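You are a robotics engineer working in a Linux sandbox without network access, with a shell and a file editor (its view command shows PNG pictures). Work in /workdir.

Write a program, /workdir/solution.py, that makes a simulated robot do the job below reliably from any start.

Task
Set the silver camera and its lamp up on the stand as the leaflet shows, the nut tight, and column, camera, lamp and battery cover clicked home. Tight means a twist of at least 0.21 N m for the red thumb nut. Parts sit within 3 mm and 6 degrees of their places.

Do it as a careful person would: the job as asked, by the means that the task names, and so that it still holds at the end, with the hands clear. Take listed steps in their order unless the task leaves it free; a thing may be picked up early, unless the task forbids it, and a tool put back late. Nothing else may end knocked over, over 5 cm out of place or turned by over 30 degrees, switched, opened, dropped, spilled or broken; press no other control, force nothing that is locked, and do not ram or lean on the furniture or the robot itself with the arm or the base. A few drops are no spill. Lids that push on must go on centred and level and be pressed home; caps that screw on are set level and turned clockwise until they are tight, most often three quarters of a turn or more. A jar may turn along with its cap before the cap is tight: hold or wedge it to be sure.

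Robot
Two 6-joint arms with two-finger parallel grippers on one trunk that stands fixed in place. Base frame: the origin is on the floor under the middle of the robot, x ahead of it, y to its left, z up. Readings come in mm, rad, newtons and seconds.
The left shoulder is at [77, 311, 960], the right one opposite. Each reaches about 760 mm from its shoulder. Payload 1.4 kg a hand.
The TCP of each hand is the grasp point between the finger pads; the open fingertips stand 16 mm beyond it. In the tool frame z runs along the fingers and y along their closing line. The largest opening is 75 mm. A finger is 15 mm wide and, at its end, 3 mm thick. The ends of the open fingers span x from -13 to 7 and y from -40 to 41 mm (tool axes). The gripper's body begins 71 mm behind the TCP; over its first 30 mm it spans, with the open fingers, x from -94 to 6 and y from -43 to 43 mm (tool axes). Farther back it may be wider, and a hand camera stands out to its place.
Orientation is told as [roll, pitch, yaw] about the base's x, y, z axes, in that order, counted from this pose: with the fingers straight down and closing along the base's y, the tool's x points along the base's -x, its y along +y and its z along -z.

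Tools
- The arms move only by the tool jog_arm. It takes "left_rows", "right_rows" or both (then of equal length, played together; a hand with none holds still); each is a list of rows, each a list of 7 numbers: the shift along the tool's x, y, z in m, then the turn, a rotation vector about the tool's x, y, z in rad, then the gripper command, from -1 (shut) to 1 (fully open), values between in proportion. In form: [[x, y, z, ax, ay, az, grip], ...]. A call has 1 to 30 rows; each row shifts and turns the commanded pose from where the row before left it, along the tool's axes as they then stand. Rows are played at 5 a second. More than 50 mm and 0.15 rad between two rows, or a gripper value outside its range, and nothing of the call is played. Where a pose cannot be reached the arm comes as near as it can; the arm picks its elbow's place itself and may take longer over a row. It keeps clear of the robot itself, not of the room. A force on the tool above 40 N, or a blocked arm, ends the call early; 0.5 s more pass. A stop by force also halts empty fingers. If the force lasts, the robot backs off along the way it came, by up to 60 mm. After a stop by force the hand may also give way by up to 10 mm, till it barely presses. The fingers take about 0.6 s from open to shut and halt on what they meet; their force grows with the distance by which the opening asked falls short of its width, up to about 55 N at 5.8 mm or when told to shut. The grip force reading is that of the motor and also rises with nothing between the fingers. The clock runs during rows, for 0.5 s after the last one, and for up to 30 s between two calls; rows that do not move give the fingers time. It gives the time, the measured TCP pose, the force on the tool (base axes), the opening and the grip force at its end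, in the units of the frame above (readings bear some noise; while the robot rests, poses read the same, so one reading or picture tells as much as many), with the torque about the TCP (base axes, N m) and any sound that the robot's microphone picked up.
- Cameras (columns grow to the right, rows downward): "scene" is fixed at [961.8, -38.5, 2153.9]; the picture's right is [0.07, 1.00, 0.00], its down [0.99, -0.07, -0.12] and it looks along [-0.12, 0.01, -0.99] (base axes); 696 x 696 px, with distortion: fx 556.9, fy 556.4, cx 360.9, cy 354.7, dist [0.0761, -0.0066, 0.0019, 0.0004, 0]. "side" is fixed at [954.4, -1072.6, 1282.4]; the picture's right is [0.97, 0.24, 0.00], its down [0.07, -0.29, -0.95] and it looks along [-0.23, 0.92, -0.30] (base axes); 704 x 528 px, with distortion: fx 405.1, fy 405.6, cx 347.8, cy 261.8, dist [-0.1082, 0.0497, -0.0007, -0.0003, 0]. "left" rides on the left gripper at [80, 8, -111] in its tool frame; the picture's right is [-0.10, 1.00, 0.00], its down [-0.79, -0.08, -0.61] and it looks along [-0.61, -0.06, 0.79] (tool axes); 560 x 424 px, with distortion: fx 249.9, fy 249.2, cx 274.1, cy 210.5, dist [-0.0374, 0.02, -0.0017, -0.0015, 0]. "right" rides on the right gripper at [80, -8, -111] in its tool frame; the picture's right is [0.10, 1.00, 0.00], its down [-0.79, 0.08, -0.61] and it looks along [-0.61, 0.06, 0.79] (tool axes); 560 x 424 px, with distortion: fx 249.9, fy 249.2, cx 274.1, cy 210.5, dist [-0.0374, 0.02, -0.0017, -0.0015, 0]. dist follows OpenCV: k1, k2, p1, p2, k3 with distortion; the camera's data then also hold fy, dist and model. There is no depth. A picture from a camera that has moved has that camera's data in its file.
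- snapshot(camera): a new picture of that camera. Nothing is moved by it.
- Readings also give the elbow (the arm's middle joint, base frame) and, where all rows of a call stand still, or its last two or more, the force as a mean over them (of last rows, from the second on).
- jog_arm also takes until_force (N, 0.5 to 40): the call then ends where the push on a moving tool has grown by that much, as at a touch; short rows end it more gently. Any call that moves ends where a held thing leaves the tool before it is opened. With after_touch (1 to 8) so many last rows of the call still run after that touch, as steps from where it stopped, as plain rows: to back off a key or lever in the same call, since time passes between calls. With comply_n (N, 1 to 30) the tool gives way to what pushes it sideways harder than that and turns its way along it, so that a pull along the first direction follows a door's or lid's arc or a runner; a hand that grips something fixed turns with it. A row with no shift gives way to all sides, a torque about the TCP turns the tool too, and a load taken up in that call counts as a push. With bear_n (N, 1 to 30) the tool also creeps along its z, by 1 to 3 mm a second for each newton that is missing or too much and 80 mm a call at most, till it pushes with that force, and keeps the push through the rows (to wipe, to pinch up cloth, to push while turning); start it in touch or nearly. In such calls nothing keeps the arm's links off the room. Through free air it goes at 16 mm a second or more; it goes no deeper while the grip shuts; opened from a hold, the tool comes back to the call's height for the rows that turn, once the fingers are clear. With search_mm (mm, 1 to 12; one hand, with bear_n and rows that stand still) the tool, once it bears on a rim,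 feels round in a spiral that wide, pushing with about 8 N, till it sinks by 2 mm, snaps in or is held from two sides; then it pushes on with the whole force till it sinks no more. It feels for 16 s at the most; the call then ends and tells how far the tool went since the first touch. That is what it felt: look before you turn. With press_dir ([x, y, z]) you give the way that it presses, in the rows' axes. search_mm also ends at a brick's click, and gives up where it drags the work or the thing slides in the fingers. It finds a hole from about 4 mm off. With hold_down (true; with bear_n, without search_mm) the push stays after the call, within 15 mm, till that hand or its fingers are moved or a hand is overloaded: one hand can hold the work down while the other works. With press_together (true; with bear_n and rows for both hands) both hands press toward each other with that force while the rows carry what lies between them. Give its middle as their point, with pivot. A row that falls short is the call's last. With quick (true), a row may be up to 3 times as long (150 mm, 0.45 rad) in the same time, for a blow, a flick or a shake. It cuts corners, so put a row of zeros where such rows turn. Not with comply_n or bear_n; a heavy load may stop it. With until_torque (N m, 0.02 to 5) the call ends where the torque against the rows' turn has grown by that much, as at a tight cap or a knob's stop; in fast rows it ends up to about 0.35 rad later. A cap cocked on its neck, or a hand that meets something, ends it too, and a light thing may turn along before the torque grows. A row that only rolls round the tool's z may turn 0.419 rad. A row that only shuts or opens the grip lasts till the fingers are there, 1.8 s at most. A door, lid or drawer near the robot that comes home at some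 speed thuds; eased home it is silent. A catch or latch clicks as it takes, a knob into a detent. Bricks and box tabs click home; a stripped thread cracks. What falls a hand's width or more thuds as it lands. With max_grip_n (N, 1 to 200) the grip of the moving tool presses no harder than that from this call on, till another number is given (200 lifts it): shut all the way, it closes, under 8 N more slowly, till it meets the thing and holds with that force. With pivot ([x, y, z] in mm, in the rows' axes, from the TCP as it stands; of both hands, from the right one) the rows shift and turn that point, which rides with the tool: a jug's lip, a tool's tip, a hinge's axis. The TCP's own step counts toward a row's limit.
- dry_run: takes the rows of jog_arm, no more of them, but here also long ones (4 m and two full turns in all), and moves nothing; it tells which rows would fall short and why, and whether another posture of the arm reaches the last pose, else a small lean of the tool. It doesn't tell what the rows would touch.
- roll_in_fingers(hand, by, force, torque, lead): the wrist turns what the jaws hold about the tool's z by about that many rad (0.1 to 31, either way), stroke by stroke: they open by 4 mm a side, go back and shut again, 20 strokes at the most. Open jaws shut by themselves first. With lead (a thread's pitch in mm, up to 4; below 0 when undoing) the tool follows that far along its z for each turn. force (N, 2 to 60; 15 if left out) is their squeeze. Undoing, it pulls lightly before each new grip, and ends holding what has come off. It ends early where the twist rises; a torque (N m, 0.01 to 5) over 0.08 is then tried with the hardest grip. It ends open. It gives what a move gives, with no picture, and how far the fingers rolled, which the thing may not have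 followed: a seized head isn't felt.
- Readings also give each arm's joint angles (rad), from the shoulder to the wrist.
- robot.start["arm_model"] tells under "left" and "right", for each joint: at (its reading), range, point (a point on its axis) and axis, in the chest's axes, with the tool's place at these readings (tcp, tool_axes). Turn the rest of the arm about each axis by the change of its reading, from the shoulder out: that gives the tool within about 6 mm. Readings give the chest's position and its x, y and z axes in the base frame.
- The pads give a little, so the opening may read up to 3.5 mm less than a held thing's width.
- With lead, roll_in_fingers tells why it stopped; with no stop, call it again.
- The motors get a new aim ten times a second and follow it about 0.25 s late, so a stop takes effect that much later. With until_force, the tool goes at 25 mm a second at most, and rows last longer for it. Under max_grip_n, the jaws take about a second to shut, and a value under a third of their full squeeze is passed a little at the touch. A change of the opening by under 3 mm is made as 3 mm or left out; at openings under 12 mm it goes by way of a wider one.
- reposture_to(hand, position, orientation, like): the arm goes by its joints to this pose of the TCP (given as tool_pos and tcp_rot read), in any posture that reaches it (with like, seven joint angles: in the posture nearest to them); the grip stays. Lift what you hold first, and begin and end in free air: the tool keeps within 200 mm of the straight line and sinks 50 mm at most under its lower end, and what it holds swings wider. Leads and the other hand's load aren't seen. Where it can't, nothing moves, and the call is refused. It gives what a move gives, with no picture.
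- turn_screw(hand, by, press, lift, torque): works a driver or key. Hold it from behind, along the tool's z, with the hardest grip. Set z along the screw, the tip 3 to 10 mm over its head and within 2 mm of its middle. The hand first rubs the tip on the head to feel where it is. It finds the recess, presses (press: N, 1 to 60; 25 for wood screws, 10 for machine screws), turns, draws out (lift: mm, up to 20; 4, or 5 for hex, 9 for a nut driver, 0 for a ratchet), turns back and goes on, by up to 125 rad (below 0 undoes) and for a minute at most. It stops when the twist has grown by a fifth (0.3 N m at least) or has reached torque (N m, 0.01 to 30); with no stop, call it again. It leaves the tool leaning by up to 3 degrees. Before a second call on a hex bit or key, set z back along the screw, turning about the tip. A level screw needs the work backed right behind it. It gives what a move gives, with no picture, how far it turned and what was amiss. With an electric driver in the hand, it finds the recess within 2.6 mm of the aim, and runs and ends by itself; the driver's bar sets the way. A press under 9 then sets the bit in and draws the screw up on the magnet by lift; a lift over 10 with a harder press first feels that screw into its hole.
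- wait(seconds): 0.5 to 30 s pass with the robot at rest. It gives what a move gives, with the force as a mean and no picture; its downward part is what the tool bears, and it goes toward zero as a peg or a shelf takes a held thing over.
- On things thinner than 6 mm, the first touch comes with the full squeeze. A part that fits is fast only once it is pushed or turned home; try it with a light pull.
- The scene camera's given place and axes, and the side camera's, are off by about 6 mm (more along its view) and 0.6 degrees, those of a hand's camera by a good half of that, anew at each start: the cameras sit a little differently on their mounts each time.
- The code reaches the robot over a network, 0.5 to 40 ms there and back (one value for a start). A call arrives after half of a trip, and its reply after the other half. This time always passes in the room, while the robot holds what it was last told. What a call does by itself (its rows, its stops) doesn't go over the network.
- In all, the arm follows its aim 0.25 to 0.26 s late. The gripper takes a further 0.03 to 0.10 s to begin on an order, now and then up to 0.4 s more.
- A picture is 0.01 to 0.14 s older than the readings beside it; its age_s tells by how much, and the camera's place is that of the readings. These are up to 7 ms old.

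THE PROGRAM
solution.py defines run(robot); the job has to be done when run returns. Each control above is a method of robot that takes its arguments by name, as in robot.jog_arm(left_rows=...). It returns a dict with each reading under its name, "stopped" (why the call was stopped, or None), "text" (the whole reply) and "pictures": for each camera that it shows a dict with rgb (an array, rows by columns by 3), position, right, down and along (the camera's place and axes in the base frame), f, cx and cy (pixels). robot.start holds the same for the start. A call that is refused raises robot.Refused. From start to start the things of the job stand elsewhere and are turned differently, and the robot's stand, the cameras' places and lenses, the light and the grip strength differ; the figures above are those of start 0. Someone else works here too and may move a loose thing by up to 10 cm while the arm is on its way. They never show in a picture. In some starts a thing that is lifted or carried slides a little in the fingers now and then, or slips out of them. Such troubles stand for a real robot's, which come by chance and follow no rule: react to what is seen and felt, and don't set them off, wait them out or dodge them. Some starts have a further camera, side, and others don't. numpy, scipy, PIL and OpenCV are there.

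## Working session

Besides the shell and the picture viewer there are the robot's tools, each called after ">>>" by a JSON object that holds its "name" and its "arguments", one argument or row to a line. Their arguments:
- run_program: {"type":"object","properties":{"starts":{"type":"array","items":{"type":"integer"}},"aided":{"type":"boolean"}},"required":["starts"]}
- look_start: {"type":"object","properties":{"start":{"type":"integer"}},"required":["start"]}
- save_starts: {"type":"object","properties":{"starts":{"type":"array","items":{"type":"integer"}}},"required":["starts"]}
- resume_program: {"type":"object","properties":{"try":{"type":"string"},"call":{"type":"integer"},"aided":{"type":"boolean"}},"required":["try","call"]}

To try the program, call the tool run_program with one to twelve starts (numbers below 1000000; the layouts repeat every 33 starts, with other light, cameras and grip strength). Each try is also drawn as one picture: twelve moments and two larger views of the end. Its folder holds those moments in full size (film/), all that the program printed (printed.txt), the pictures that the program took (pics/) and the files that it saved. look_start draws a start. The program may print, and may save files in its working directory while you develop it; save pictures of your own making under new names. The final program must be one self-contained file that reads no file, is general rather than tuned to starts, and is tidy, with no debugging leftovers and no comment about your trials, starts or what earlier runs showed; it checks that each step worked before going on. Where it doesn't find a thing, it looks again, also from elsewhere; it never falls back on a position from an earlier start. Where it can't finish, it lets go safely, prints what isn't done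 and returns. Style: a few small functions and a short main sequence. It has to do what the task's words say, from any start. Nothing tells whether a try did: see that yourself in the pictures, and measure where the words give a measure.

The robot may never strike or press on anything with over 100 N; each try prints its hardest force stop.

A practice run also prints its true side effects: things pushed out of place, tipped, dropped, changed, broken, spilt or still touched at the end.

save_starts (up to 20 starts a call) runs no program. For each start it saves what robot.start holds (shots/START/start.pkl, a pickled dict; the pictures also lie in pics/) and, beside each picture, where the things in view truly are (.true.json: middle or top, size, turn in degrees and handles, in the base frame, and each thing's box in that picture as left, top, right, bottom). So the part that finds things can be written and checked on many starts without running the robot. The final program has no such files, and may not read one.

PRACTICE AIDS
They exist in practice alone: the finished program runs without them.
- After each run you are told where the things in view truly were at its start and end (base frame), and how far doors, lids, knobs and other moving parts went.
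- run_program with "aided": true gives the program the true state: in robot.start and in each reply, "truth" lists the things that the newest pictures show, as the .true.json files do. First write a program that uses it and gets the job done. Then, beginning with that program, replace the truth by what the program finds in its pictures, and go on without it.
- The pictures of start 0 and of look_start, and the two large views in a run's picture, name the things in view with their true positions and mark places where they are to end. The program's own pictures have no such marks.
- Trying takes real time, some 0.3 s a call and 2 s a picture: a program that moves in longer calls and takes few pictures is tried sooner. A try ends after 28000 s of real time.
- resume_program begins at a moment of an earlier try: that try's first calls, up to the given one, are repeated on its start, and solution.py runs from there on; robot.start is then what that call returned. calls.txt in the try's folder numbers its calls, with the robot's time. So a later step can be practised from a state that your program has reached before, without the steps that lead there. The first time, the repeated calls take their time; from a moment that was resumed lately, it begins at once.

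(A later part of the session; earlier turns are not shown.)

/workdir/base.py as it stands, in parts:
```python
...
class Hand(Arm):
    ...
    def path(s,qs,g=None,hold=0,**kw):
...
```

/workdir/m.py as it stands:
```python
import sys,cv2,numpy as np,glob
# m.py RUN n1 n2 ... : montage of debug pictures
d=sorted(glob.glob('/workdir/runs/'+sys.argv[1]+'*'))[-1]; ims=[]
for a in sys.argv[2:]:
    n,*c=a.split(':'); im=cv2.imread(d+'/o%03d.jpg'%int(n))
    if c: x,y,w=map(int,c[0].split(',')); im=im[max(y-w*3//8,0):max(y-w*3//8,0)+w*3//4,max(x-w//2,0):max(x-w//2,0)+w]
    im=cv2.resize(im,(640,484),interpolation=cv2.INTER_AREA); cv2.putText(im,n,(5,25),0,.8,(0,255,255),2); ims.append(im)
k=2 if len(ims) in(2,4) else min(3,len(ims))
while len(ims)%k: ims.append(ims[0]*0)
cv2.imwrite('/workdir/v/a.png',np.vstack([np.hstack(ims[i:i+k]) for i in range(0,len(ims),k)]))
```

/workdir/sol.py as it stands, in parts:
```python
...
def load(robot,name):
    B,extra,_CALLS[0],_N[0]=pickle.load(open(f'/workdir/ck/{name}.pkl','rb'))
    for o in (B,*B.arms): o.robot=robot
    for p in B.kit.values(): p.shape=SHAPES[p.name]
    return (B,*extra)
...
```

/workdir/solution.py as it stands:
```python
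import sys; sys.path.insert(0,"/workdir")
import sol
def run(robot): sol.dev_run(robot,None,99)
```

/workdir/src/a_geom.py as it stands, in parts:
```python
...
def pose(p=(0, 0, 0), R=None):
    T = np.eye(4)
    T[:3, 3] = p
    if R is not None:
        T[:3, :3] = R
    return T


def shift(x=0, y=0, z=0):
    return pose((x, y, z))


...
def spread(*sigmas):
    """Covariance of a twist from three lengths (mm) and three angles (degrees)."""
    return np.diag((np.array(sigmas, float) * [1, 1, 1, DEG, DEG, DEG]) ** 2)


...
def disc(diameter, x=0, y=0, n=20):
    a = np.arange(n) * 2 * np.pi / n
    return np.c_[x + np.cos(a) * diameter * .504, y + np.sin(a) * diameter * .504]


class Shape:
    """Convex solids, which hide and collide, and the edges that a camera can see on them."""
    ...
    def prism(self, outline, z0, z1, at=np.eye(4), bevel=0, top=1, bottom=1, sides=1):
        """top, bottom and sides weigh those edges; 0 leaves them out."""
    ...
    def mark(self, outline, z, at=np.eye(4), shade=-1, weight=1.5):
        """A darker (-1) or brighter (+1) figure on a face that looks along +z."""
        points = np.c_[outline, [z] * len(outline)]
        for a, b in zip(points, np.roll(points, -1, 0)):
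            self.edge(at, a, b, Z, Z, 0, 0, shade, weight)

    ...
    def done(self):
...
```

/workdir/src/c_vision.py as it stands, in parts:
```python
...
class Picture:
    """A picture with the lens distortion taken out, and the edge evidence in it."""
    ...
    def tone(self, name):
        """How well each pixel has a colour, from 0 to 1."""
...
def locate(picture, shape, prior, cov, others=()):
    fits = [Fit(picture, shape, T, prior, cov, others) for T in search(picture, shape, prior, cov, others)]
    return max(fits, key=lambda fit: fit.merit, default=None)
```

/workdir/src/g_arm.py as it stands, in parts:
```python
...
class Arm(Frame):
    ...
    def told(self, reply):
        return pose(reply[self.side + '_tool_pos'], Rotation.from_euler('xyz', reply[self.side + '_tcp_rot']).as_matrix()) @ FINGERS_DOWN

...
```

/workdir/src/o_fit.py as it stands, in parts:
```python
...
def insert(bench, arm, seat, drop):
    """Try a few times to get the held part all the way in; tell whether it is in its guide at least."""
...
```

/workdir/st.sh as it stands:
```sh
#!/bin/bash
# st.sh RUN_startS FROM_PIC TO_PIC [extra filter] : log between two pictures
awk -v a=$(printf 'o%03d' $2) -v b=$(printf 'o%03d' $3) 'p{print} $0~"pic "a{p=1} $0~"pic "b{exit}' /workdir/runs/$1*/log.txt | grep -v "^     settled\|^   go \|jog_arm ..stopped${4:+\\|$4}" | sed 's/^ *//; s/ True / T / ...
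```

```bash
cd /workdir && rm -f v/a.png; python m.py 047_start33 37:560,500,500 39:560,424,600; grep -h SLID runs/047*/log.txt | cut -c1-90
```

```text
   SLID nut 10 0.43 -> 0.66 [8.1 9.9 -2.0 0.9 -1.1 0.2]
   SLID nut 4 0.22 -> 0.63 [-7.9 -9.3 3.0 -1.4 1.3 0.0]
   SLID nut 4 0.32 -> 0.49 [5.2 6.3 -1.9 1.5 -1.1 0.1]
   SLID nut 4 0.24 -> 0.61 [-6.4 -7.3 2.3 -0.5 0.7 0.1]
   SLID nut 4 0.24 -> 0.37 [0.2 0.4 -1.2 1.9 -0.6 -0.3]
   SLID nut 10 0.37 -> 0.55 [8.4 10.3 -3.0 2.2 -1.4 -0.1]
   SLID nut 4 0.41 -> 0.54 [-0.4 -0.4 -0.0 1.9 -3.6 0.0]
   SLID cover 10 0.45 -> 0.57 [0.1 -2.6 -5.4 -5.3 0.5 -0.3]
   SLID cover 4 0.23 -> 0.48 [-3.1 0.3 1.1 -0.2 -2.1 -0.1]
   SLID cover 10 0.54 -> 0.67 [0.1 0.3 1.0 64.0 0.2 -1.6]
   SLID nut 10 0.48 -> 0.67 [8.3 9.6 -1.8 0.7 -1.1 -0.2]
   SLID nut 10 0.43 -> 0.60 [17.0 2.3 -8.3 0.4 -5.9 -0.3]
   SLID nut 10 0.30 -> 0.61 [46.7 9.0 1.1 1.7 -7.4 -0.2]
   SLID nut 10 0.01 -> 0.41 [-25.4 -6.1 -14.1 -0.3 0.9 -1.1]
   SLID nut 4 0.09 -> 0.37 [1.3 0.5 1.2 0.4 -1.4 0.1]
   SLID nut 10 0.27 -> 0.65 [-29.2 -4.8 30.9 -2.1 11.1 0.7]
   SLID column 4 0.28 -> 0.51 [0.0 -2.2 0.1 -1.8 0.0 -0.2]
   SLID nut 10 0.49 -> 0.72 [4.7 -12.3 -2.0 -1.0 -0.7 0.2]
   SLID nut 4 0.09 -> 0.57 [-4.2 11.4 3.5 1.5 0.8 -0.1]
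   SLID nut 10 0.41 -> 0.72 [4.3 -11.2 -2.8 -1.5 -0.8 0.2]
   SLID nut 4 0.34 -> 0.55 [-4.3 10.5 3.5 0.1 0.5 -0.4]
   SLID nut 10 0.30 -> 0.57 [4.3 -11.4 -4.1 2.9 0.8 0.1]
   SLID nut 10 0.39 -> 0.59 [-6.5 17.7 -7.6 3.9 1.1 0.2]
   SLID nut 4 0.02 -> 0.50 [5.8 -16.0 9.5 -3.4 -1.4 -0.1]
   SLID nut 10 0.53 -> 0.75 [-6.2 15.6 -8.2 3.1 1.5 0.4]
   SLID nut 4 0.17 -> 0.50 [2.3 -5.9 -6.2 -2.8 -1.1 -0.3]
   SLID nut 4 0.04 -> 0.65 [-2.3 5.9 6.1 3.0 1.4 -0.1]
```

View /workdir/v/a.png

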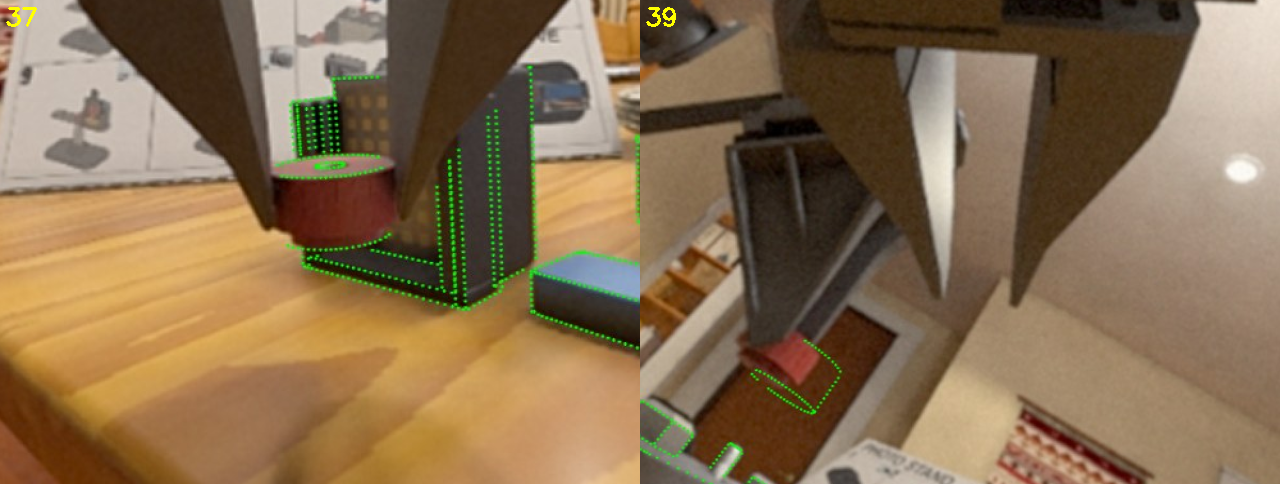

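```bash
cd /workdir && ls runs/047_start33/pics | sed -n '70,82p'; ls runs/047_start33/pics | wc -l; cat src/c_vision.py
```

```text
147_left.png
148_right.json
148_right.png
160_left.json
160_left.png
161_right.json
161_right.png
171_left.json
171_left.png
172_right.json
172_right.png
179_left.json
179_left.png
554
# ---------------------------------------------------------------- pictures and edge fitting

GAMMA, PIXEL_NOISE = 2, .9
ANY = (-9, 9)
# Ranges of log(red / green), of log(blue / green) and of a third of log(brightness / the table's brightness).
TONES = dict(grey=[(-.14, .22), (-.28, .15), ANY], dark=[(-.14, .32), (-.42, .15), (-9, -.17)], any=[ANY] * 3,
             blue=[(-2, -.1), (.17, 2), ANY], teal=[(-.6, -.15), (-.05, .24), ANY], red=[(.65, 3), (-.4, .3), ANY],
             green=[(-2, .08), (-2, -.25), ANY], wood=[(.1, .55), (-1.1, -.15), ANY], amber=[(.42, 1), (-3, -.75), ANY])


class Picture:
    """A picture with the lens distortion taken out, and the edge evidence in it."""

    def __init__(self, data):
        self.K = np.array([[data['f'], 0, data['cx']], [0, data.get('fy', data['f']), data['cy']], [0, 0, 1]])
        self.size = np.array(data['rgb'].shape[1::-1])
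        maps = cv2.initUndistortRectifyMap(self.K, np.array(data.get('dist', np.zeros(5)), float), None, self.K,
                                           tuple(map(int, self.size)), cv2.CV_32FC1)
        self.rgb = cv2.remap(data['rgb'].astype(np.float32), *maps, cv2.INTER_CUBIC,
                             borderMode=cv2.BORDER_REPLICATE).clip(0, 255)
        self.valid = (np.minimum(*maps) > 2) & (maps[0] < self.size[0] - 3) & (maps[1] < self.size[1] - 3)
        self.told = pose(data['position'], Rotation.from_matrix(np.c_[data['right'], data['down'], data['along']]).as_matrix())
        soft = cv2.GaussianBlur(self.rgb ** GAMMA, (0, 0), .7)
        self.gx, self.gy = (cv2.Scharr(soft, -1, *d) / 32 for d in ((1, 0), (0, 1)))
        around = cv2.GaussianBlur(soft.mean(2), (0, 0), 2.5) ** (1 / GAMMA) + 1
        self.level = (around * .03 + 1.5) * GAMMA * around ** (GAMMA - 1)
        self.maps = {}

    def project(self, points):
        K = self.K.astype(points.dtype)
        return points[..., :2] / np.maximum(points[..., 2:], 1) * K.diagonal()[:2] + K[:2, 2]

    def ray(self, pixels):
        return np.c_[(np.atleast_2d(pixels) - self.K[:2, 2]) / self.K.diagonal()[:2], np.ones(len(np.atleast_2d(pixels)))]

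    def inside(self, pixels, border=3):
        ok = ((pixels > border) & (pixels < self.size - 1 - border)).all(-1)
        u, v = np.where(ok[..., None], pixels, 0).astype(int).T
        return ok & self.valid[v, u].T

    @staticmethod
    def read(image, pixels):
        pixels = pixels.astype(np.float32)
        return cv2.remap(image, pixels[..., 0], pixels[..., 1], cv2.INTER_LINEAR, borderMode=cv2.BORDER_REPLICATE)

    def tone(self, name):
        """How well each pixel has a colour, from 0 to 1."""
        if name not in self.maps:
            logs, (low, high) = np.log(self.rgb + 4), np.transpose(TONES[name])
            light = logs.max(2) - np.percentile(logs.max(2), 80)
            colour = np.dstack([logs[..., ::2] - logs[..., 1:2], light / 3])
            self.maps[name] = (.5 - np.maximum(low - colour, colour - high).max(2) / .16).clip(0, 1).astype(np.float32) * self.valid
        return self.maps[name]

    def pick(self, image, pixels, layer=0):
        """The nearest pixels' values; the picture's border holds none."""
        u, v = ((pixels[..., k] + .5).clip(0, self.size[k] - 1).astype(int) for k in (0, 1))
        return image.ravel()[(layer * self.size[1] + v) * self.size[0] + u]

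    def edges_at(self, pixels, tangent, shade, blur):
        direction = (np.arctan2(-tangent[..., 0], tangent[..., 1]) * (8 / np.pi) + 16.5).astype(int) + 8 * (shade < 0)
        return self.pick(self.evidence(blur), pixels, (direction & np.where(shade == 0, 7, 15)) + 8 * (shade != 0)) * np.float32(.01)

    def crests(self):
        """Edge strength in 24 layers: 8 directions of any shade, then 16 that tell dark from bright."""
        xx, xy, yy = (cv2.GaussianBlur((a * b).mean(2), (0, 0), .7) for a, b in ((self.gx, self.gx), (self.gx, self.gy), (self.gy, self.gy)))
        strength = np.sqrt(np.hypot(xx - yy, 2 * xy))
        direction = np.arctan2(2 * xy, xx - yy) / 2
        crest = (strength / (cv2.dilate(strength, np.ones((3, 3))) + 1e-3)) ** 2
        strength = crest * strength ** 2 / (strength ** 2 + self.level ** 2) * self.valid
        gx, gy = self.gx.mean(2), self.gy.mean(2)
        layers = [cv2.convertScaleAbs(strength * np.cos(direction - k * np.pi / 8) ** 8, alpha=250) for k in range(8)]
        return layers + [layers[k % 8] * (gx * np.cos(k * np.pi / 8) + gy * np.sin(k * np.pi / 8) > 0) for k in range(16)]

    @functools.lru_cache(14)
    def evidence(self, blur):
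        """The crests, blurred, in per cent of a perfect edge."""
        gain = .4 * np.sqrt(1 + blur ** 2 / 1.2)
        return np.array([cv2.convertScaleAbs(cv2.GaussianBlur(np.float32(layer), (0, 0), blur), alpha=gain) for layer in self.crests])


class Outline:
    """Sample points on the visible edges of a shape at pose T (camera frame); others are (shape, pose, margin)."""

    def __init__(self, picture, shape, T, others=(), step=2.5):
        eye = inv(T)[:3, 3]
        rays = unit(eye - (shape.a + shape.b) / 2)
        f1, f2 = (shape.n1 * rays).sum(1), (shape.n2 * rays).sum(1)
        seen = np.where(shape.smooth > 0, f1 * f2 < 0, np.maximum(f1, f2) > .08)
        a, b = apply(T, shape.a), apply(T, shape.b)
        length = np.linalg.norm(picture.project(b) - picture.project(a), axis=1).clip(max=800) / step
        counts = np.ceil(length).astype(int) * (seen & (np.minimum(a[:, 2], b[:, 2]) > 15) & (length > .2))
        index = np.repeat(np.arange(len(counts)), counts)
        fraction = (np.arange(len(index)) - np.repeat(np.cumsum(counts) - counts, counts) + .5) / counts[index]
        points, rim = shape.edge_points(index, fraction, eye)
        keep = picture.inside(picture.project(apply(T, points)))
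        keep[keep] = ~shape.hides(eye, points[keep] + unit(eye - points[keep]) * (.3 + 2 * shape.bevel[index[keep], None]), -.2)
        for other, place, margin in others:
            keep[keep] = ~other.hides(inv(place)[:3, 3], apply(inv(place) @ T, points[keep]), margin)
        self.index, self.fraction, self.points = index[keep], fraction[keep], points[keep]
        index = self.index
        self.shade = shape.shade[index]
        self.weight = (shape.weight * length / counts.clip(min=1))[index] * np.where(rim[keep] | (self.shade != 0), 1, .6)
        seen_at = apply(T, self.points)
        self.pixels = picture.project(seen_at)
        self.tangent = unit(picture.project(b[index]) - picture.project(a[index]))
        self.normal = self.tangent[:, ::-1] * [1, -1]
        lens = np.zeros((len(index), 2, 3))
        lens[:, 0, 0] = lens[:, 1, 1] = 1
        lens[:, :, 2] = -seen_at[:, :2] / seen_at[:, 2:]
        lens = (lens * picture.K[0, 0] / seen_at[:, 2, None, None]) @ T[:3, :3]
        self.flow = np.concatenate([lens, np.cross(self.points[:, None], lens)], 2)
        self.J = np.einsum('ni,nij->nj', self.normal, self.flow)

    def __len__(self):
        return len(self.index)

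    def offsets(self, picture, reach):
        """For each sample, how far along its normal the likeliest edge lies, and how clear that edge is."""
        steps = np.arange(-2 * reach - 1, 2 * reach + 1.1, .5)
        line = self.pixels[:, None] + steps[None, :, None] * self.normal[:, None]
        gx, gy = (sum(picture.read(g, line + s * self.tangent[:, None]) for s in (-1.3, 0, 1.3)) / 3
                  for g in (picture.gx, picture.gy))
        across = gx * self.normal[:, None, :1] + gy * self.normal[:, None, 1:]
        along = gx * self.tangent[:, None, :1] + gy * self.tangent[:, None, 1:]
        size = np.sqrt((across ** 2).mean(2))
        clear = (size ** 2 - 3 * (along ** 2).mean(2)).clip(min=0) * (across.mean(2) * self.shade[:, None] >= 0)
        clear = clear / (clear + picture.read(picture.level, self.pixels[None]).T ** 2)
        left, mid, right = size[:, :-2], size[:, 1:-1], size[:, 2:]
        place = steps[1:-1] + .25 * (right - left) / (2 * mid - left - right).clip(min=1e-6)
        merit = ((mid >= left) & (mid > right)) * clear[:, 1:-1] * mid ** .3 * np.exp(-.5 * (steps[1:-1] / reach) ** 2)
        rows, best = np.arange(len(self)), merit.argmax(1)
        found = merit[rows, best] > 0
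        return np.where(found, place[rows, best], 0), clear[rows, best + 1] * found


def search(picture, shape, T, cov, others, keep=3):
    """The few poses within the spread cov about T that the edge evidence favours most."""
    line = Outline(picture, shape, T, others)
    if len(line) < 8:
        return []
    some = slice(None, None, len(line) // 150 + 1)
    flow, weight, rng = line.flow[some], line.weight[some] / line.weight[some].sum(), np.random.default_rng(0)
    metric = np.einsum('nij,nik->jk', flow, flow) / len(flow)
    root = np.linalg.cholesky(cov + spread(*[.01] * 6))
    sizes, axes = np.linalg.eigh(root.T @ metric @ root)
    sizes, axes = np.sqrt(sizes.clip(min=1e-9)), root @ axes
    if sizes.max() < .8:
        return [T]
    blur = 1 if sizes.max() < 3 else 2 if sizes.max() < 10 else 3
    count = int(np.clip(np.prod(np.maximum(1, 3 * sizes / blur)) * 6, 300, 12000))
    draws = rng.normal(size=(count, 6)) * 1.2 * (sizes > .4 * blur)
    for blur, width in ((blur, blur), (min(blur, 2), .6 * blur), (1, .6), (1, 0)):
        twists = (draws @ axes.T).astype(np.float32)
        pixels = line.pixels[some].astype(np.float32) + (twists @ flow.reshape(-1, 6).T.astype(np.float32)).reshape(len(draws), -1, 2)
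        merit = picture.edges_at(pixels, line.tangent[some], line.shade[some], blur) @ weight - .004 * (draws ** 2).sum(1)
        best = []
        for i in np.argsort(-merit)[:400]:
            if len(best) < (12 if width else keep) and all(np.linalg.norm((draws[i] - b) * sizes) > 1.5 * blur for b in best):
                best.append(draws[i])
        draws = np.repeat(best, 80, 0)
        draws += rng.normal(size=draws.shape) * np.minimum(width / sizes, .7) * (np.arange(len(draws)) % 80 > 0)[:, None]
    return [T @ expand(axes @ b) for b in best]


class Fit:
    """A shape's pose (camera frame) drawn onto the edges of a picture, from a start near it and a prior."""

    def __init__(self, picture, shape, T, prior, cov, others):
        stiffness = np.linalg.inv(cov + spread(*[.01] * 6))
        self.quality = self.merit = self.amount = 0
        self.T, self.info = T, np.zeros((6, 6))
        for reach in (2, 1.5, 1, 1):
            line = Outline(picture, shape, self.T, others)
            if len(line) < 8:
                return
            offset, clear = line.offsets(picture, reach)
            off_prior, step = twist_of(inv(prior) @ self.T), np.zeros(6)
            for _ in range(4):
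                agree = 1 / (1 + ((offset - line.J @ step) / (.5 * reach)) ** 2) ** 2
                weight = line.weight * clear * agree / PIXEL_NOISE ** 2
                self.info = line.J.T @ (weight[:, None] * line.J)
                pull = line.J.T @ (weight * offset)
                step = np.linalg.solve(self.info + stiffness, pull - stiffness @ off_prior)
            self.T = self.T @ expand(step)
        self.pull = pull - self.info @ step
        self.line, self.offset, self.trust = line, offset - line.J @ step, weight
        self.amount = line.weight.sum()
        self.quality = (line.weight * clear * np.exp(-.5 * (self.offset / .8) ** 2)).sum() / self.amount
        off_prior = twist_of(inv(prior) @ self.T)
        self.surprise = np.sqrt(off_prior @ stiffness @ off_prior)
        self.merit = self.quality - .004 * self.surprise ** 2


def locate(picture, shape, prior, cov, others=()):
    fits = [Fit(picture, shape, T, prior, cov, others) for T in search(picture, shape, prior, cov, others)]
    return max(fits, key=lambda fit: fit.merit, default=None)
```

```bash
cd /workdir && rm -f v/a.png; python - <<'E'
import cv2,numpy as np,glob
fs=sorted(glob.glob('runs/047_start33/pics/*.png'))
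print([f.split('/')[-1] for f in fs[33:46]])
def crop(f,r=45):
    im=cv2.imread(f); x=im.astype(float)+4
    m=((np.log(x[...,2]/x[...,1])>.7)&(abs(np.log(x[...,0]/x[...,1]))<.35)&(x[...,2]>60)).astype(np.uint8)
    n,l,st,c=cv2.connectedComponentsWithStats(m); i=st[1:,4].argmax()+1; u,v=c[i].astype(int)
    c=im[max(v-r,0):v+r,max(u-r,0):u+r]
    return cv2.resize((255*(c/255)**.6).astype(np.uint8),(450,450),interpolation=cv2.INTER_CUBIC)[::-1,::-1]
cv2.imwrite('v/a.png',np.hstack([crop(fs[i]) for i in (35,36,38)]))
E
```

```text
['145_right.png', '147_left.png', '148_right.png', '160_left.png', '161_right.png', '171_left.png', '172_right.png', '179_left.png', '182_left.png', '188_left.png', '192_left.png', '195_right.png', '196_left.png']
```

View /workdir/v/a.png

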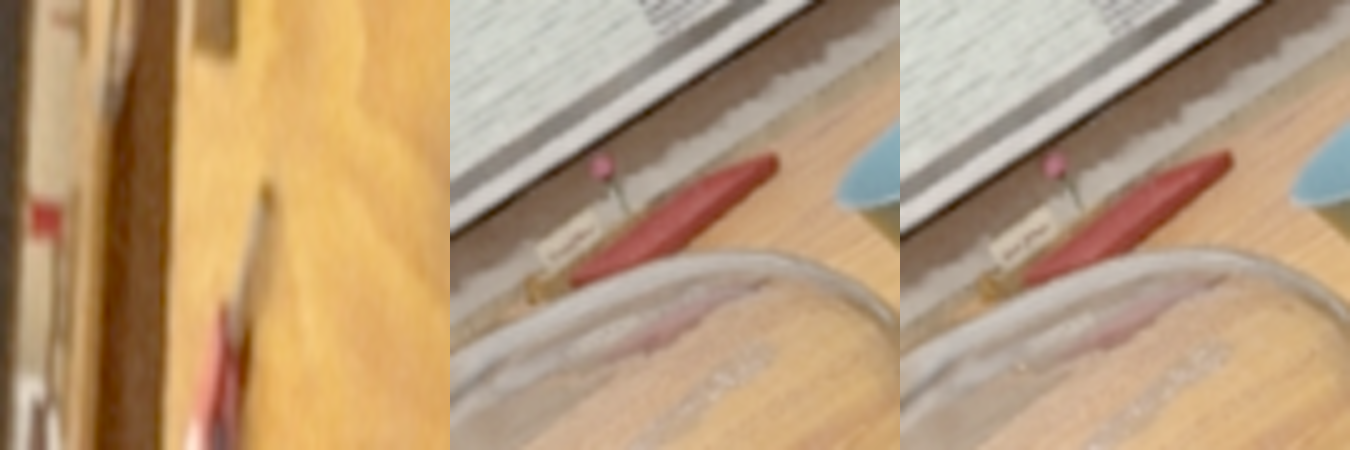

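```bash
cd /workdir && rm -f v/a.png; python - <<'E'
import cv2,numpy as np,glob
def crop(f,u,v,r=32):
    im=cv2.imread(f)[::-1,::-1]
    c=im[max(v-r,0):v+r,max(u-r,0):u+r]
    return cv2.resize((255*(c/255)**.6).astype(np.uint8),(450,450),interpolation=cv2.INTER_CUBIC)
fs=sorted(glob.glob('runs/047_start33/pics/*.png'))
print([f.split('/')[-1] for f in fs[38:50]])
def auto(f):
    im=cv2.imread(f)[::-1,::-1]; x=im.astype(float)+4
    m=((np.log(x[...,2]/x[...,1])>.7)&(abs(np.log(x[...,0]/x[...,1]))<.35)&(x[...,2]>40)).astype(np.uint8); m[:150]=0;m[330:]=0;m[:,:200]=0;m[:,360:]=0
    n,l,st,c=cv2.connectedComponentsWithStats(m); i=st[1:,4].argmax()+1; u,v=c[i].astype(int); return crop(f,u,v)
cv2.imwrite('v/a.png',np.hstack([auto('runs/047_start33/pics/%s.png'%n) for n in ('179_left','188_left','192_left')]))
E
```

```text
['171_left.png', '172_right.png', '179_left.png', '182_left.png', '188_left.png', '192_left.png', '195_right.png', '196_left.png', '205_right.png', '206_left.png', '220_right.png', '221_left.png']
```

View /workdir/v/a.png

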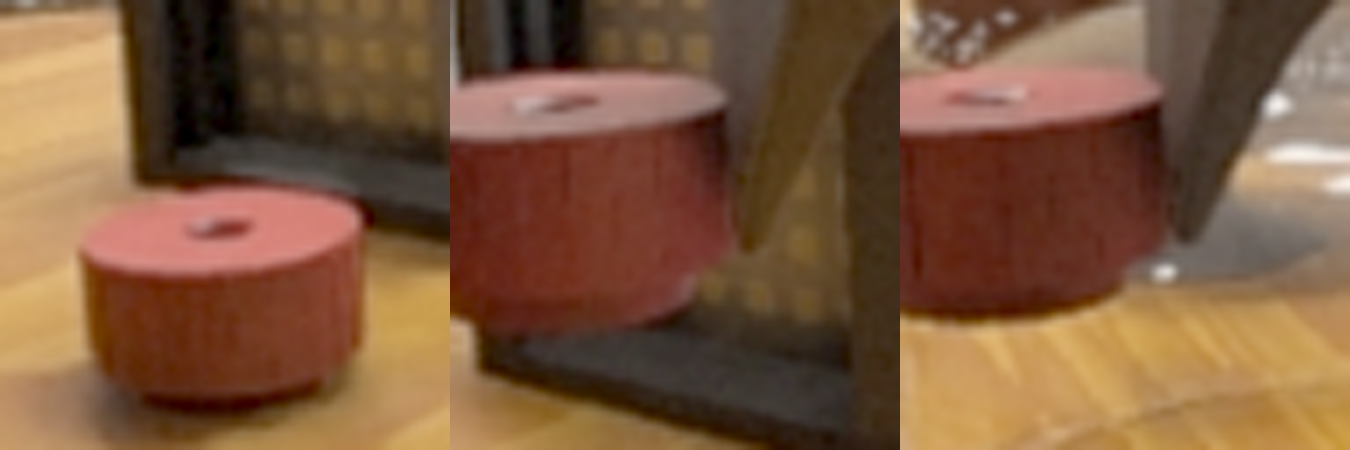

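```bash
cd /workdir && cat > /tmp/nutfit.py <<'E'
import sys; sys.path.insert(0,'/workdir')
from sol import *
import sol
def pic(f):
    d=json.load(open(f+'.json')); d['rgb']=cv2.imread(f+'.png')[:,:,::-1]; return Picture(d)
def shape(D,h,H):
    s=Shape(); s.prism(disc(29.8),h,H); s.prism(disc(D),0,h,top=0); s.mark(disc(7.5),H); return s.done()
cases=[]
for f in ('047_start33/pics/188_left','047_start33/pics/192_left','047_start33/pics/179_left'):
    p=pic('runs/'+f); m=(p.tone('red')>.5).astype(np.uint8); m[:100]=0; m[280:]=0; m[:,:200]=0; m[:,360:]=0
    n,l,st,c=cv2.connectedComponentsWithStats(m); i=st[1:,4].argmax()+1
    d=p.K[0,0]*29.8/st[i,2]; R=p.told[:3,:3].T
    T=pose(p.ray(c[i])[0]*d,R)@shift(z=-9)
    fit=locate(p,shape(23,3.5,17),T,spread(4,4,4,3,3,.1)); print(f,fit.quality,fit.T[:3,3]); cases.append((p,fit.T))
res=[]
for D in (21,22,23,24,25,26):
  for h in (2.5,3,3.5,4,4.5,5):
    for H in (16,16.5,17,17.5):
        s=shape(D,h,H); q=[Fit(p,s,T,T,spread(3,3,3,2,2,.1),()) for p,T in cases]
        res.append((np.mean([f.quality for f in q]),D,h,H,[round(f.T[2,3],1) for f in q]))
for r in sorted(res,reverse=True)[:8]: print(r)
E
python /tmp/nutfit.py
```

```text
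047_start33/pics/188_left 0.589714262340068 [ -1.179 -21.404 154.687]
047_start33/pics/192_left 0.21821256967922015 [ -6.971 -34.526 241.258]
047_start33/pics/179_left 0.5115712177633556 [ -5.217 -41.879 183.037]
(np.float64(0.46809149275499423), 23, 4, 17, [np.float64(154.9), np.float64(241.1), np.float64(186.4)])
(np.float64(0.4677959611748302), 23, 3.5, 16.5, [np.float64(152.9), np.float64(241.2), np.float64(186.8)])
(np.float64(0.467506413791083), 21, 2.5, 17.5, [np.float64(155.8), np.float64(241.1), np.float64(182.5)])
(np.float64(0.46428834273747555), 23, 5, 17.5, [np.float64(157.5), np.float64(241.1), np.float64(184.7)])
(np.float64(0.4639074101886653), 22, 2.5, 17.5, [np.float64(156.5), np.float64(241.1), np.float64(182.8)])
(np.float64(0.46356705875399107), 21, 3, 16, [np.float64(153.8), np.float64(241.0), np.float64(187.2)])
(np.float64(0.46345826497390724), 21, 4, 17, [np.float64(152.7), np.float64(241.1), np.float64(186.8)])
(np.float64(0.4631996535588008), 21, 4.5, 17.5, [np.float64(155.5), np.float64(241.1), np.float64(186.5)])
```

```bash
cd /workdir && cat src/h_find.py src/m_survey.py
```

```text
# ---------------------------------------------------------------- finding things on the table

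class View:
    """A picture, the camera's place when it was taken, and the hands that were then in the way (room frame)."""

    def __init__(self, picture, place, hands):
        self.picture, self.eye, self.T, self.hands = picture, place[:3, 3], inv(place), hands

    def pixels(self, points):
        return self.picture.project(apply(self.T, points))

    def near(self, area, reach):
        return np.clip(np.repeat(self.eye[:2], 2) + [-reach, reach] * 2, np.repeat(area[::2], 2), np.repeat(area[1::2], 2))

    def shows(self, points, others, border=3):
        seen = self.picture.inside(self.pixels(points), border)
        for shape, T, margin in self.hands + others:
            seen[seen] = ~shape.hides(apply(inv(T), self.eye), apply(inv(T), points[seen]), margin)
        return seen

    def locate(self, shape, T, cov, others):
        return locate(self.picture, shape, self.T @ T, cov, [(s, self.T @ place, margin) for s, place, margin in self.hands + others])


def core(shape):
    """Points inside a shape's main solid."""
    corners = shape.solids[0][1]
    ends = corners[np.linspace(0, len(corners) - 1, 16).astype(int)] - corners.mean(0)
    return corners.mean(0) + np.r_[ends * .85, ends[::2] * .45]


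def carry(poses, points):
    return (poses[:, :3].reshape(-1, 4) @ np.c_[points, np.ones(len(points))].T.astype(poses.dtype)).reshape(-1, 3, len(points)).transpose(0, 2, 1)


def colour_match(picture, shape, tone, poses):
    share = picture.pick(picture.tone(tone), picture.project(carry(poses, core(shape)))).mean(1)
    return np.minimum(share + .35, 1)


def edge_match(picture, shape, poses, blur, count):
    """The mean edge evidence on the faces turned to the camera, for many poses at once."""
    marks = np.cumsum(np.linalg.norm(shape.b - shape.a, axis=1) * shape.weight)
    along = np.interp((np.arange(count) + .5) / count * marks[-1], np.r_[0, marks], np.arange(len(marks) + 1))
    i = along.astype(int)
    points = shape.a[i] + (along - i)[:, None] * (shape.b - shape.a)[i]
    eyes = -np.einsum('hji,hj->hi', poses[:, :3, :3], poses[:, :3, 3])
    f1, f2 = (eyes @ n[i].T - (n[i] * points).sum(1) for n in (shape.n1, shape.n2))
    pixels = picture.project(carry(poses, points))
    tangent = picture.project(carry(poses, points + unit(shape.b - shape.a)[i])) - pixels
    weight = np.where(shape.smooth[i] > 0, f1 * f2 < 0, np.maximum(f1, f2) > 0) * np.hypot(tangent[..., 0], tangent[..., 1])
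    return (picture.edges_at(pixels, tangent, shape.shade[i], blur) * weight).sum(1) / (weight.sum(1) + 1e-6)


def lying(name, shape, T, length, degrees):
    """The covariance of a thing that lies on the table; only a bracket may lean on something."""
    tilt = (5, 7, 3) if name == 'bracket' else (.3, .4, .4)
    middle = adjoint(inv(T) @ pose(apply(T, shape.middle), T[:3, :3] if name == 'bracket' else None))
    return middle @ spread(length, length, *tilt, degrees) @ middle.T


def resting(shape, tilt):
    """The pose of a tilted shape that touches the table, its middle above the origin."""
    T = tilt @ pose(-core(shape).mean(0))
    return shift(z=TABLE - apply(T, shape.corners)[:, 2].min()) @ T


def overlaps(name, shape, T, others):
    """Whether a thing would be inside or on top of another; only the bracket may lie on top."""
    points = apply(T, core(shape))
    if name != 'bracket':
        points = np.r_[points, points * [1, 1, 0] + Z * (TABLE + 6)]
    return any((other.gap(apply(inv(place), points)) < -2.5).sum() > 3 for other, place, _ in others)


def guesses(view, name, shape, area, others, count=18):
    """Poses on the table, within the area (x0, x1, y0, y1), at which colour and edges suggest the thing."""
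    kind, picture, found = KINDS[name], view.picture, []
    distance = np.linalg.norm(view.eye - np.r_[np.clip(view.eye[:2], area[::2], area[1::2]), TABLE])
    pixel = distance / picture.K[0, 0]
    blur = np.clip(round(shape.radius / pixel / 14), 1, 6)
    step = 1.4 * blur * pixel
    places = np.mgrid[area[0]:area[1] + 1:step, area[2]:area[3] + 1:step, :1].reshape(3, -1).T
    span = int(3.5 * shape.radius / pixel)
    likeness = np.minimum(cv2.blur(picture.tone(kind.tone), (3 * blur, 3 * blur)), cv2.blur(picture.tone('wood'), (span, span)))
    for tilt, height in kind.rests:
        rest = shift(z=height) @ resting(shape, tilt)
        middles = places + apply(rest, core(shape).mean(0))
        likely = picture.pick(likeness, view.pixels(middles)) > .2
        likely[likely] = view.shows(middles[likely], others)
        round_one = not kind.period or name == 'battery' and tilt[2, 2] > .9
        for yaw in [0] if round_one else np.arange(0, kind.period, min(step / shape.radius / DEG, 12)):
            poses = np.tile(turn(Z, yaw) @ rest, (likely.sum(), 1, 1))
            poses[:, :3, 3] += places[likely]
            found.append(poses.astype(np.float32))
    poses = np.concatenate(found)
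    seen = view.T.astype(np.float32) @ poses
    colour = np.concatenate([colour_match(picture, shape, kind.tone, some) for some in np.array_split(seen, len(seen) // 20000 + 1)])
    order = np.flatnonzero(colour > .5)
    for samples, keep in ((72, 8000), (240, 2000)):
        edges = [edge_match(picture, shape, seen[some], blur, samples) for some in np.array_split(order, len(order) // 4000 + 1)]
        order = order[np.argsort(-np.concatenate(edges) * colour[order])[:keep]]
    best, corners = [], carry(poses[order], core(shape)[:16:3])
    while len(order) and len(best) < count:
        T = pose(poses[order[0], :3, 3], Rotation.from_matrix(poses[order[0], :3, :3]).as_matrix())
        crowd = sum(np.linalg.norm(apply(T, shape.middle) - apply(other, shape.middle)) < shape.radius / 2 for other in best)
        if crowd < 7 and not overlaps(name, shape, T, others):
            best.append(T)
        apart = np.linalg.norm(corners - corners[0], axis=2).max(1) > 2.5 * step
        order, corners = order[apart], corners[apart]
    return [(T, lying(name, shape, T, .6 * step, .6 * step / shape.radius / DEG)) for T in best]


def find(view, name, shape, area, others):
    """Scores and poses for the thing in one view, the best first."""
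    found = []
    for T, cov in guesses(view, name, shape, area, others):
        fit = view.locate(shape, T, cov, others)
        if fit and fit.amount:
            whole = Outline(view.picture, shape, fit.T).weight.sum()
            colour = colour_match(view.picture, shape, KINDS[name].tone, fit.T[None])[0]
            found.append((fit.merit * min(fit.amount / whole + .3, 1) * colour, inv(view.T) @ fit.T))
    return sorted(found, key=lambda item: -item[0])


def find_all(view, wanted, area, others):
    """Find several things, given as shapes by part; where two claim one place, the better match gets it."""
    found, offers, others = {}, {}, list(others)
    while len(found) < len(wanted):
        for part in wanted.keys() - found.keys() - offers.keys():
            offers[part] = (find(view, part.name, wanted[part], area, others) + [(0, None)])[0]
        part = max(offers, key=lambda part: offers[part][0])
        if offers[part][0] < .13:
            break
        found[part] = offers.pop(part)
        others.append((wanted[part], found[part][1], 1))
        offers = {p: (score, T) for p, (score, T) in offers.items()
                  if T is None or not overlaps(p.name, wanted[p], T, others[-1:]) and view.shows(apply(T, core(wanted[p])), others[-1:]).mean() > .8}
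    return found
# ---------------------------------------------------------------- the survey

WORK_AREA, ROOM_AREA = np.array([220, 760, -520, 560]), np.array([250, 950, -750, 750])
CELLS = np.array(list(itertools.product(range(280, 700, 50), range(-450, 480, 50), [TABLE + 12])), float)
VIEWPOINTS = np.array([shift(x, y, z) @ turn(Z, azimuth) @ turn(Y, -tilt) @ FINGERS_DOWN for x, y, z, azimuth, tilt in
                       RANDOM.uniform([230, -450, 870, -130, -25], [650, 450, 1010, 130, 60], (4000, 5))])
UNSEEN_THINGS = block(100, 2000, -1500, 1500, 0, TABLE + 60)
FINDABLE = ('foot', 'holder', 'bracket', 'lamp', 'camera', 'cover', 'nut', 'battery')


def overhead(bench):
    picture = bench.snapshot('scene')
    bench.fit_group(picture, bench.scene, SURE)
    return View(picture, bench.scene.place(), bench.hands())


def find_scenery(bench):
    """Find the large things that only stand in the way."""
    view, bench.scenery = overhead(bench), []
    for name in BYSTANDERS:
        bench.scenery += [(SHAPES[name], T) for score, T in find(view, name, SHAPES[name], ROOM_AREA, bench.around())[:1] if score > .3]


def look_for(bench, view, parts, area):
    """Search a view for parts, the large ones first, and note roughly where they are."""
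    for large in (True, False):
        wanted = {p: bench.whole(p) for p in parts if (p.shape.radius > 80) == large}
        for part, (score, T) in find_all(view, wanted, area, bench.around(*wanted)).items():
            log('   found', part.name, '%.2f' % score, T[:3, 3])
            part.lay(T, ROUGH)


def worth(point, eyes):
    """How much eyes at these places would learn about something at the point."""
    rays = eyes - point
    return np.minimum(230 ** 2 / (rays ** 2).sum(-1), 1.3) * np.interp(unit(rays)[..., 2], [.25, .5, .88, .97], [0, 1, 1, .6])


def novelty(point, eyes, views):
    """What is left of their worth after the given views."""
    left = np.ones(len(eyes))
    for view in views:
        left *= 1 - min(worth(point, view.eye), 1) * np.exp(6 * (unit(eyes - point) @ unit(view.eye - point) - 1))
    return left


def views_of(bench, views, point, *but):
    """The views that show a point, the best first, and what they are worth together."""
    views = sorted((v for v in views if v.shows(point[None], bench.around(*but))[0]), key=lambda v: -worth(point, v.eye))
    return views, sum(worth(point, v.eye) * novelty(point, v.eye[None], views[:i])[0] for i, v in enumerate(views))


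def wants(bench, views):
    """The points that need more looking at: how much more, the views of them so far, and what may hide them."""
    targets = [(p.centre(), 2.2 if p.name in ('bracket', 'lamp', 'camera') else 1.3, 1, [p]) for p in bench.kit.values() if p.known == ROUGH]
    if any(p.known == MISSING for p in bench.kit.values()):
        free = np.min([shape.gap(apply(inv(T), CELLS)) for shape, T, _ in bench.around()] + [CELLS[:, 2]], 0) > -5
        targets += [(cell, 1, .06, []) for cell in CELLS[free]]
    return [(point, weight, need - had, old, bench.around(*but)) for point, need, weight, but in targets
            for old, had in [views_of(bench, views, point, *but)] if had < need]


def best_viewpoint(bench, views, lens, tried):
    """The arm and posture from which most of what is wanted can be seen, or None."""
    options, targets = [], wants(bench, views)
    for arm in bench.arms:
        q, slack = arm.solve(VIEWPOINTS)
        some = np.setdiff1d(np.flatnonzero(slack > .15), tried)
        cameras, gain = VIEWPOINTS[some] @ arm.camera.T, np.zeros(len(some))
        eyes, mount = cameras[:, :3, 3], View(lens[arm], arm.camera.T, [(shape, T, 8) for shape, T in gripper(np.eye(4), arm.opening)])
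        for point, weight, lack, old, others in targets:
            seen = mount.shows(np.einsum('nji,nj->ni', VIEWPOINTS[some, :3, :3], point - VIEWPOINTS[some, :3, 3]), [], 45)
            for shape, T, _ in others:
                seen[seen] = ~shape.hides(apply(inv(T), point), apply(inv(T), eyes[seen]), 0)
            gain += seen * weight * np.minimum(worth(point, eyes) * novelty(point, eyes, old), lack + .3)
        best = np.argsort(-gain)[:200]
        room = clearance(carrying(arm, q[some[best]]), obstacles(bench, arm.held) + [UNSEEN_THINGS], 50)
        options += [(gain[i] * (.4 if arm.held else 1), arm, some[i], q[some[i]]) for i in best[room > 42][:1]]
    gain, *choice = max(options, key=lambda option: option[0], default=[0])
    return choice if gain > .06 else None


def judge(bench, part, views):
    """Choose the pose of a roughly known part that best explains all views of it, or give it up as missing."""
    shape, others, poses, verdicts = bench.whole(part), bench.around(part), [part.place()], []
    views = views_of(bench, views, part.centre(), part)[0][:4]
    for view in views[:3]:
        for _, T in find(view, part.name, shape, np.repeat(part.centre()[:2], 2) + [-24, 25] * 2, others)[:4]:
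            if all(abs(apply(T, shape.corners) - apply(other, shape.corners)).max() > 5 for other in poses):
                poses.append(T)
    for T in poses:
        fits = [view.locate(shape, T, lying(part.name, shape, T, 2, 1.5) / 2 + spread(1.2, 1.2, 1.2, .7, .7, .7), others) for view in views]
        amounts, merits = np.array([(0, 0)] + [(fit.amount, fit.merit) for fit in fits if fit]).T
        verdicts.append((amounts @ (merits - .25), amounts @ merits / (amounts.sum() + 1)))
    best = max(range(len(poses)), key=verdicts.__getitem__)
    log('   judge', part.name, len(views), 'best', best, *['%.0f/%.2f' % v for v in sorted(verdicts)[::-1][:3]], poses[best][:3, 3])
    if verdicts[best][1] < .28:
        part.lay(part.place(), MISSING)
    elif best or not part.parent:
        part.lay(poses[best], SURE)
        bench.spots.append(part.centre()[:2])
    else:
        part.known = SURE


def survey(bench):
    """Find every part that is missing or in doubt: from above, then with the hand cameras from several sides."""
    def having(known):
        return [p for p in bench.kit.values() if p.known == known]

    if len(having(SURE)) == len(bench.kit):
        return
    for arm in bench.arms:
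        park(bench, arm)
    look_for(bench, overhead(bench), [p for p in having(MISSING) + having(ROUGH) if p.name in FINDABLE], WORK_AREA)
    views, tried, lens = [], [], {arm: Picture(bench.robot.start['pictures'][arm.side]) for arm in bench.arms}
    while len(having(SURE)) < len(bench.kit):
        choice = len(tried) < 30 and best_viewpoint(bench, views, lens, tried)
        if choice:
            arm, index, q = choice
            tried.append(index)
            with contextlib.suppress(Trouble):
                park(bench, arm.other)
                go(bench, arm, q, [UNSEEN_THINGS])
                views += [view for view in [bench.look(arm, True)] if view.placed]
                for view in views[-1:]:
                    look_for(bench, view, having(MISSING), view.near(WORK_AREA, 330))
        unfinished = [point for point, *_ in wants(bench, views)] if choice else []
        for part in having(ROUGH):
            if not any(np.allclose(point, part.centre()) for point in unfinished):
                judge(bench, part, views)
        if not choice:
            return
```

```bash
cd /workdir && ./st.sh 047_start45 21 25 "group\|pic o" | head -40; echo ----; ./st.sh 047_start53 27 32 "group\|pic o\|fit \(foot\|holder\|filter\|diff\)" | head -42
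```

```text
at grip 26 [1.3 -1.0 0.4 0.2 -0.4 0] [-1.4 1.9 -0.7]
gripped bracket 35.5 49.5 [-0.5 0.9 0.2]
fit bracket T q 0.69 n 383 s 0.4 [-0.1 -0.1 -0.2 -0.2 0 0.1]
fit column T q 0.67 n 183 s 0.6 [-0.1 0 0 0 0 0]
fit bracket T q 0.61 n 382 s 0.2 [0 0 0 0 0 0]
watch 286 seen 0.87 across 1.00 [-187.8 15.0 -61.1]
fit bracket T q 0.86 n 237 s 1.3 [-0.3 -0.2 0.4 0.3 0 0]
fit column T q 0.59 n 174 s 0.6 [0.1 0 0 0 0 -0.1]
fit filter T q 0.75 n 21 s 0.7 [0 0.1 0 0 0 -0.1]
fit bracket T q 0.62 n 382 s 0.4 [0 0 0 0 0 0]
----
fit column T q 0.69 n 176 s 0.5 [0 0 0 0 0 0]
at grip 34 [-0.9 0.3 -0.1 0.4 -0.4 0.2] [-2.4 -1.0 -0.5]
gripped column 21.4 53.7 [-1.6 0.6 0]
fit column T q 0.75 n 195 s 0.6 [-0.4 1.2 0.5 1.3 0.3 0]
fit column T q 0.72 n 194 s 0.3 [0 0.2 -0.2 0.2 0 0]
watch 64 seen 0.83 across 0.82 [-214.3 200.5 31.4]
fit column T q 0.66 n 81 s 1.2 [0.4 -0.4 0 -0.1 -0.1 -0.1]
fit column T q 0.72 n 194 s 0.3 [0 0 0 0 0 0]
```

```bash
cd /workdir && awk '/pic o025/{p=1} p{print} /TROUBLE/{if(p)exit}' runs/047_start45/log.txt | cut -c1-230; echo; awk '/pic o032/{p=1} p{print} /TROUBLE/{if(p)exit}' runs/047_start53/log.txt | cut -c1-230
```

```text
  pic o025 call 98
     settled 4 [1.2 3.4 4.0 0.9 -0.3 -0.1] q [34.1 76.2 101.9 108.4 98.6 -105.4] lead [1.0 -0.1 1.3 -0.2 -23.9 -12.5] [3.7 -1.1 -0.5 0.1 0.0 0.1]
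  lined 39 [-1.2 -3.5 35.1 -0.9 0.3 0.1] [0.7 0.7 0.9]
TROUBLE the bracket does not go in call 104

  pic o032 call 118
     settled 4 [2.0 -2.7 -1.9 -0.5 -0.3 -0.2] q [48.3 65.4 127.9 63.2 185.4 36.7] lead [0.3 0.6 18.7 1.8 -10.6 -2.7] [1.6 1.0 -0.1 -0.0 -0.0 -0.0]
  lined 54 [-2.0 2.7 55.9 0.5 0.3 0.2] [0.8 0.8 0.8]
TROUBLE the column does not go in call 124
```

```bash
cd /workdir && cat runs/047*/log.txt | grep "settled" | awk '{print $2}' | sort | uniq -c; cat runs/047*/log.txt | grep -c "settled.*lead"; grep -h "settled.*lead" runs/047_start{20,33,53}/log.txt | head -12 | cut -c1-200;  ./st.sh 047_start20 93 98 "group\|fit [bcfdnh]" | head -30
```

```text
    111 0
     71 1
    106 2
     54 3
     51 4
     16 5
     28 6
42
     settled 4 [1.5 0.3 3.8 0.6 -0.6 -0.1] q [43.5 71.6 104.7 87.9 162.5 4.4] lead [-0.5 -0.1 -29.6 4.0 -0.0 -22.2] [-0.5 -0.8 -0.8 0.0 0.1 -0.1]
     settled 3 [-2.2 -3.1 -1.5 0.4 -0.1 -1.0] q [26.0 80.1 108.4 91.3 86.8 -105.1] lead [-7.8 0.3 19.8 -0.3 -22.1 -32.3] [2.0 0.0 1.4 -0.1 0.0 -0.1]
     settled 2 [10.6 -5.8 3.8 -0.8 0.7 -0.8] q [93.7 88.1 118.4 46.8 211.7 61.4] lead [-7.4 0.3 44.8 -8.2 -0.6 7.2] [1.1 -0.2 1.0 0.0 0.0 0.1]
     settled 2 [12.2 -6.8 5.3 -0.5 0.9 -0.6] q [93.9 88.8 116.2 48.0 211.2 60.6] lead [-11.4 -0.0 49.0 -10.7 -23.6 -5.1] [0.3 0.8 1.3 0.0 -0.0 -0.1]
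     settled 2 [8.3 -4.4 4.2 -0.6 0.1 -0.4] q [93.8 90.0 114.7 49.9 210.7 61.1] lead [-8.0 0.5 42.3 -14.9 -0.2 8.7] [0.0 0.9 -0.7 -0.0 0.0 0.1]
     settled 2 [8.5 -6.5 3.7 0.1 0.8 -0.3] q [94.3 90.8 114.0 48.2 210.5 59.9] lead [-4.7 1.1 40.5 -0.8 15.6 -4.2] [0.4 1.7 1.1 0.1 0.0 0.0]
     settled 2 [9.9 -5.4 5.9 -0.3 0.4 -0.4] q [95.5 90.2 110.3 54.6 211.9 62.7] lead [-4.1 1.0 49.8 -28.7 14.7 7.5] [-0.7 -0.1 1.3 -0.0 0.1 0.0]
     settled 2 [7.7 -5.4 4.4 -0.3 0.1 -0.2] q [94.2 93.4 108.4 52.9 210.1 60.6] lead [-9.9 -0.0 40.2 -11.5 -14.6 12.6] [-1.9 -2.1 0.0 -0.0 -0.1 0.0]
     settled 2 [7.0 -5.1 3.5 -0.1 -0.3 -0.4] q [94.8 90.9 110.1 54.1 209.6 61.1] lead [-13.9 0.1 37.3 -8.4 0.2 8.3] [-1.7 -1.5 0.7 0.0 -0.0 0.0]
     settled 2 [10.9 -5.4 4.6 -1.1 1.6 -0.0] q [95.0 93.4 108.7 50.8 212.6 58.6] lead [-2.2 1.4 46.3 -5.0 15.9 0.3] [0.8 0.5 0.9 0.0 -0.0 0.1]
     settled 2 [10.1 -4.1 5.0 -1.4 0.9 -0.2] q [95.1 96.0 103.0 55.7 212.6 60.4] lead [-1.3 1.2 46.4 -15.9 12.7 9.8] [0.1 0.1 1.4 0.0 0.0 0.1]
     settled 2 [9.2 -5.1 5.0 -0.4 0.2 -0.1] q [94.4 97.0 101.0 56.5 210.5 60.4] lead [-9.6 1.6 42.0 -11.3 -15.9 16.0] [-0.3 0.5 0.6 -0.1 -0.1 -0.0]
gripped nut 28.8 26.8 [2.9 0.8 2.1]
stroke 21 [0 0 0 0 0] 26.9 [0.7 0.3 0.5]
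pic o094 call 569
gripped nut 28.8 26.7 [1.1 0.4 1.2]
stroke 22 [0 0 0 0 0 0 0 0 0 0 0 0 0 0 0] 26.3 [2.5 0 1.3]
CHECKPOINT 047_20_4 call 592
==== STEP 4 call 592 20:20:07 MB 791
ROUTE lamp 1.32 right 69.5 [0 6.0 58.0] [0 0.7 -0.7]
pic o095 call 595
pic o096 call 599
BLOCKED [-10.7 5.7 -25.9 0.8 -0.7 0.8] [1.1 -0.2 1.0]
pic o097 call 607
pic o098 call 610
```

```bash
cd /workdir && rm -f v/a.png; python m.py 047_start20 95 96 97 98
```

```text
(no output)
```

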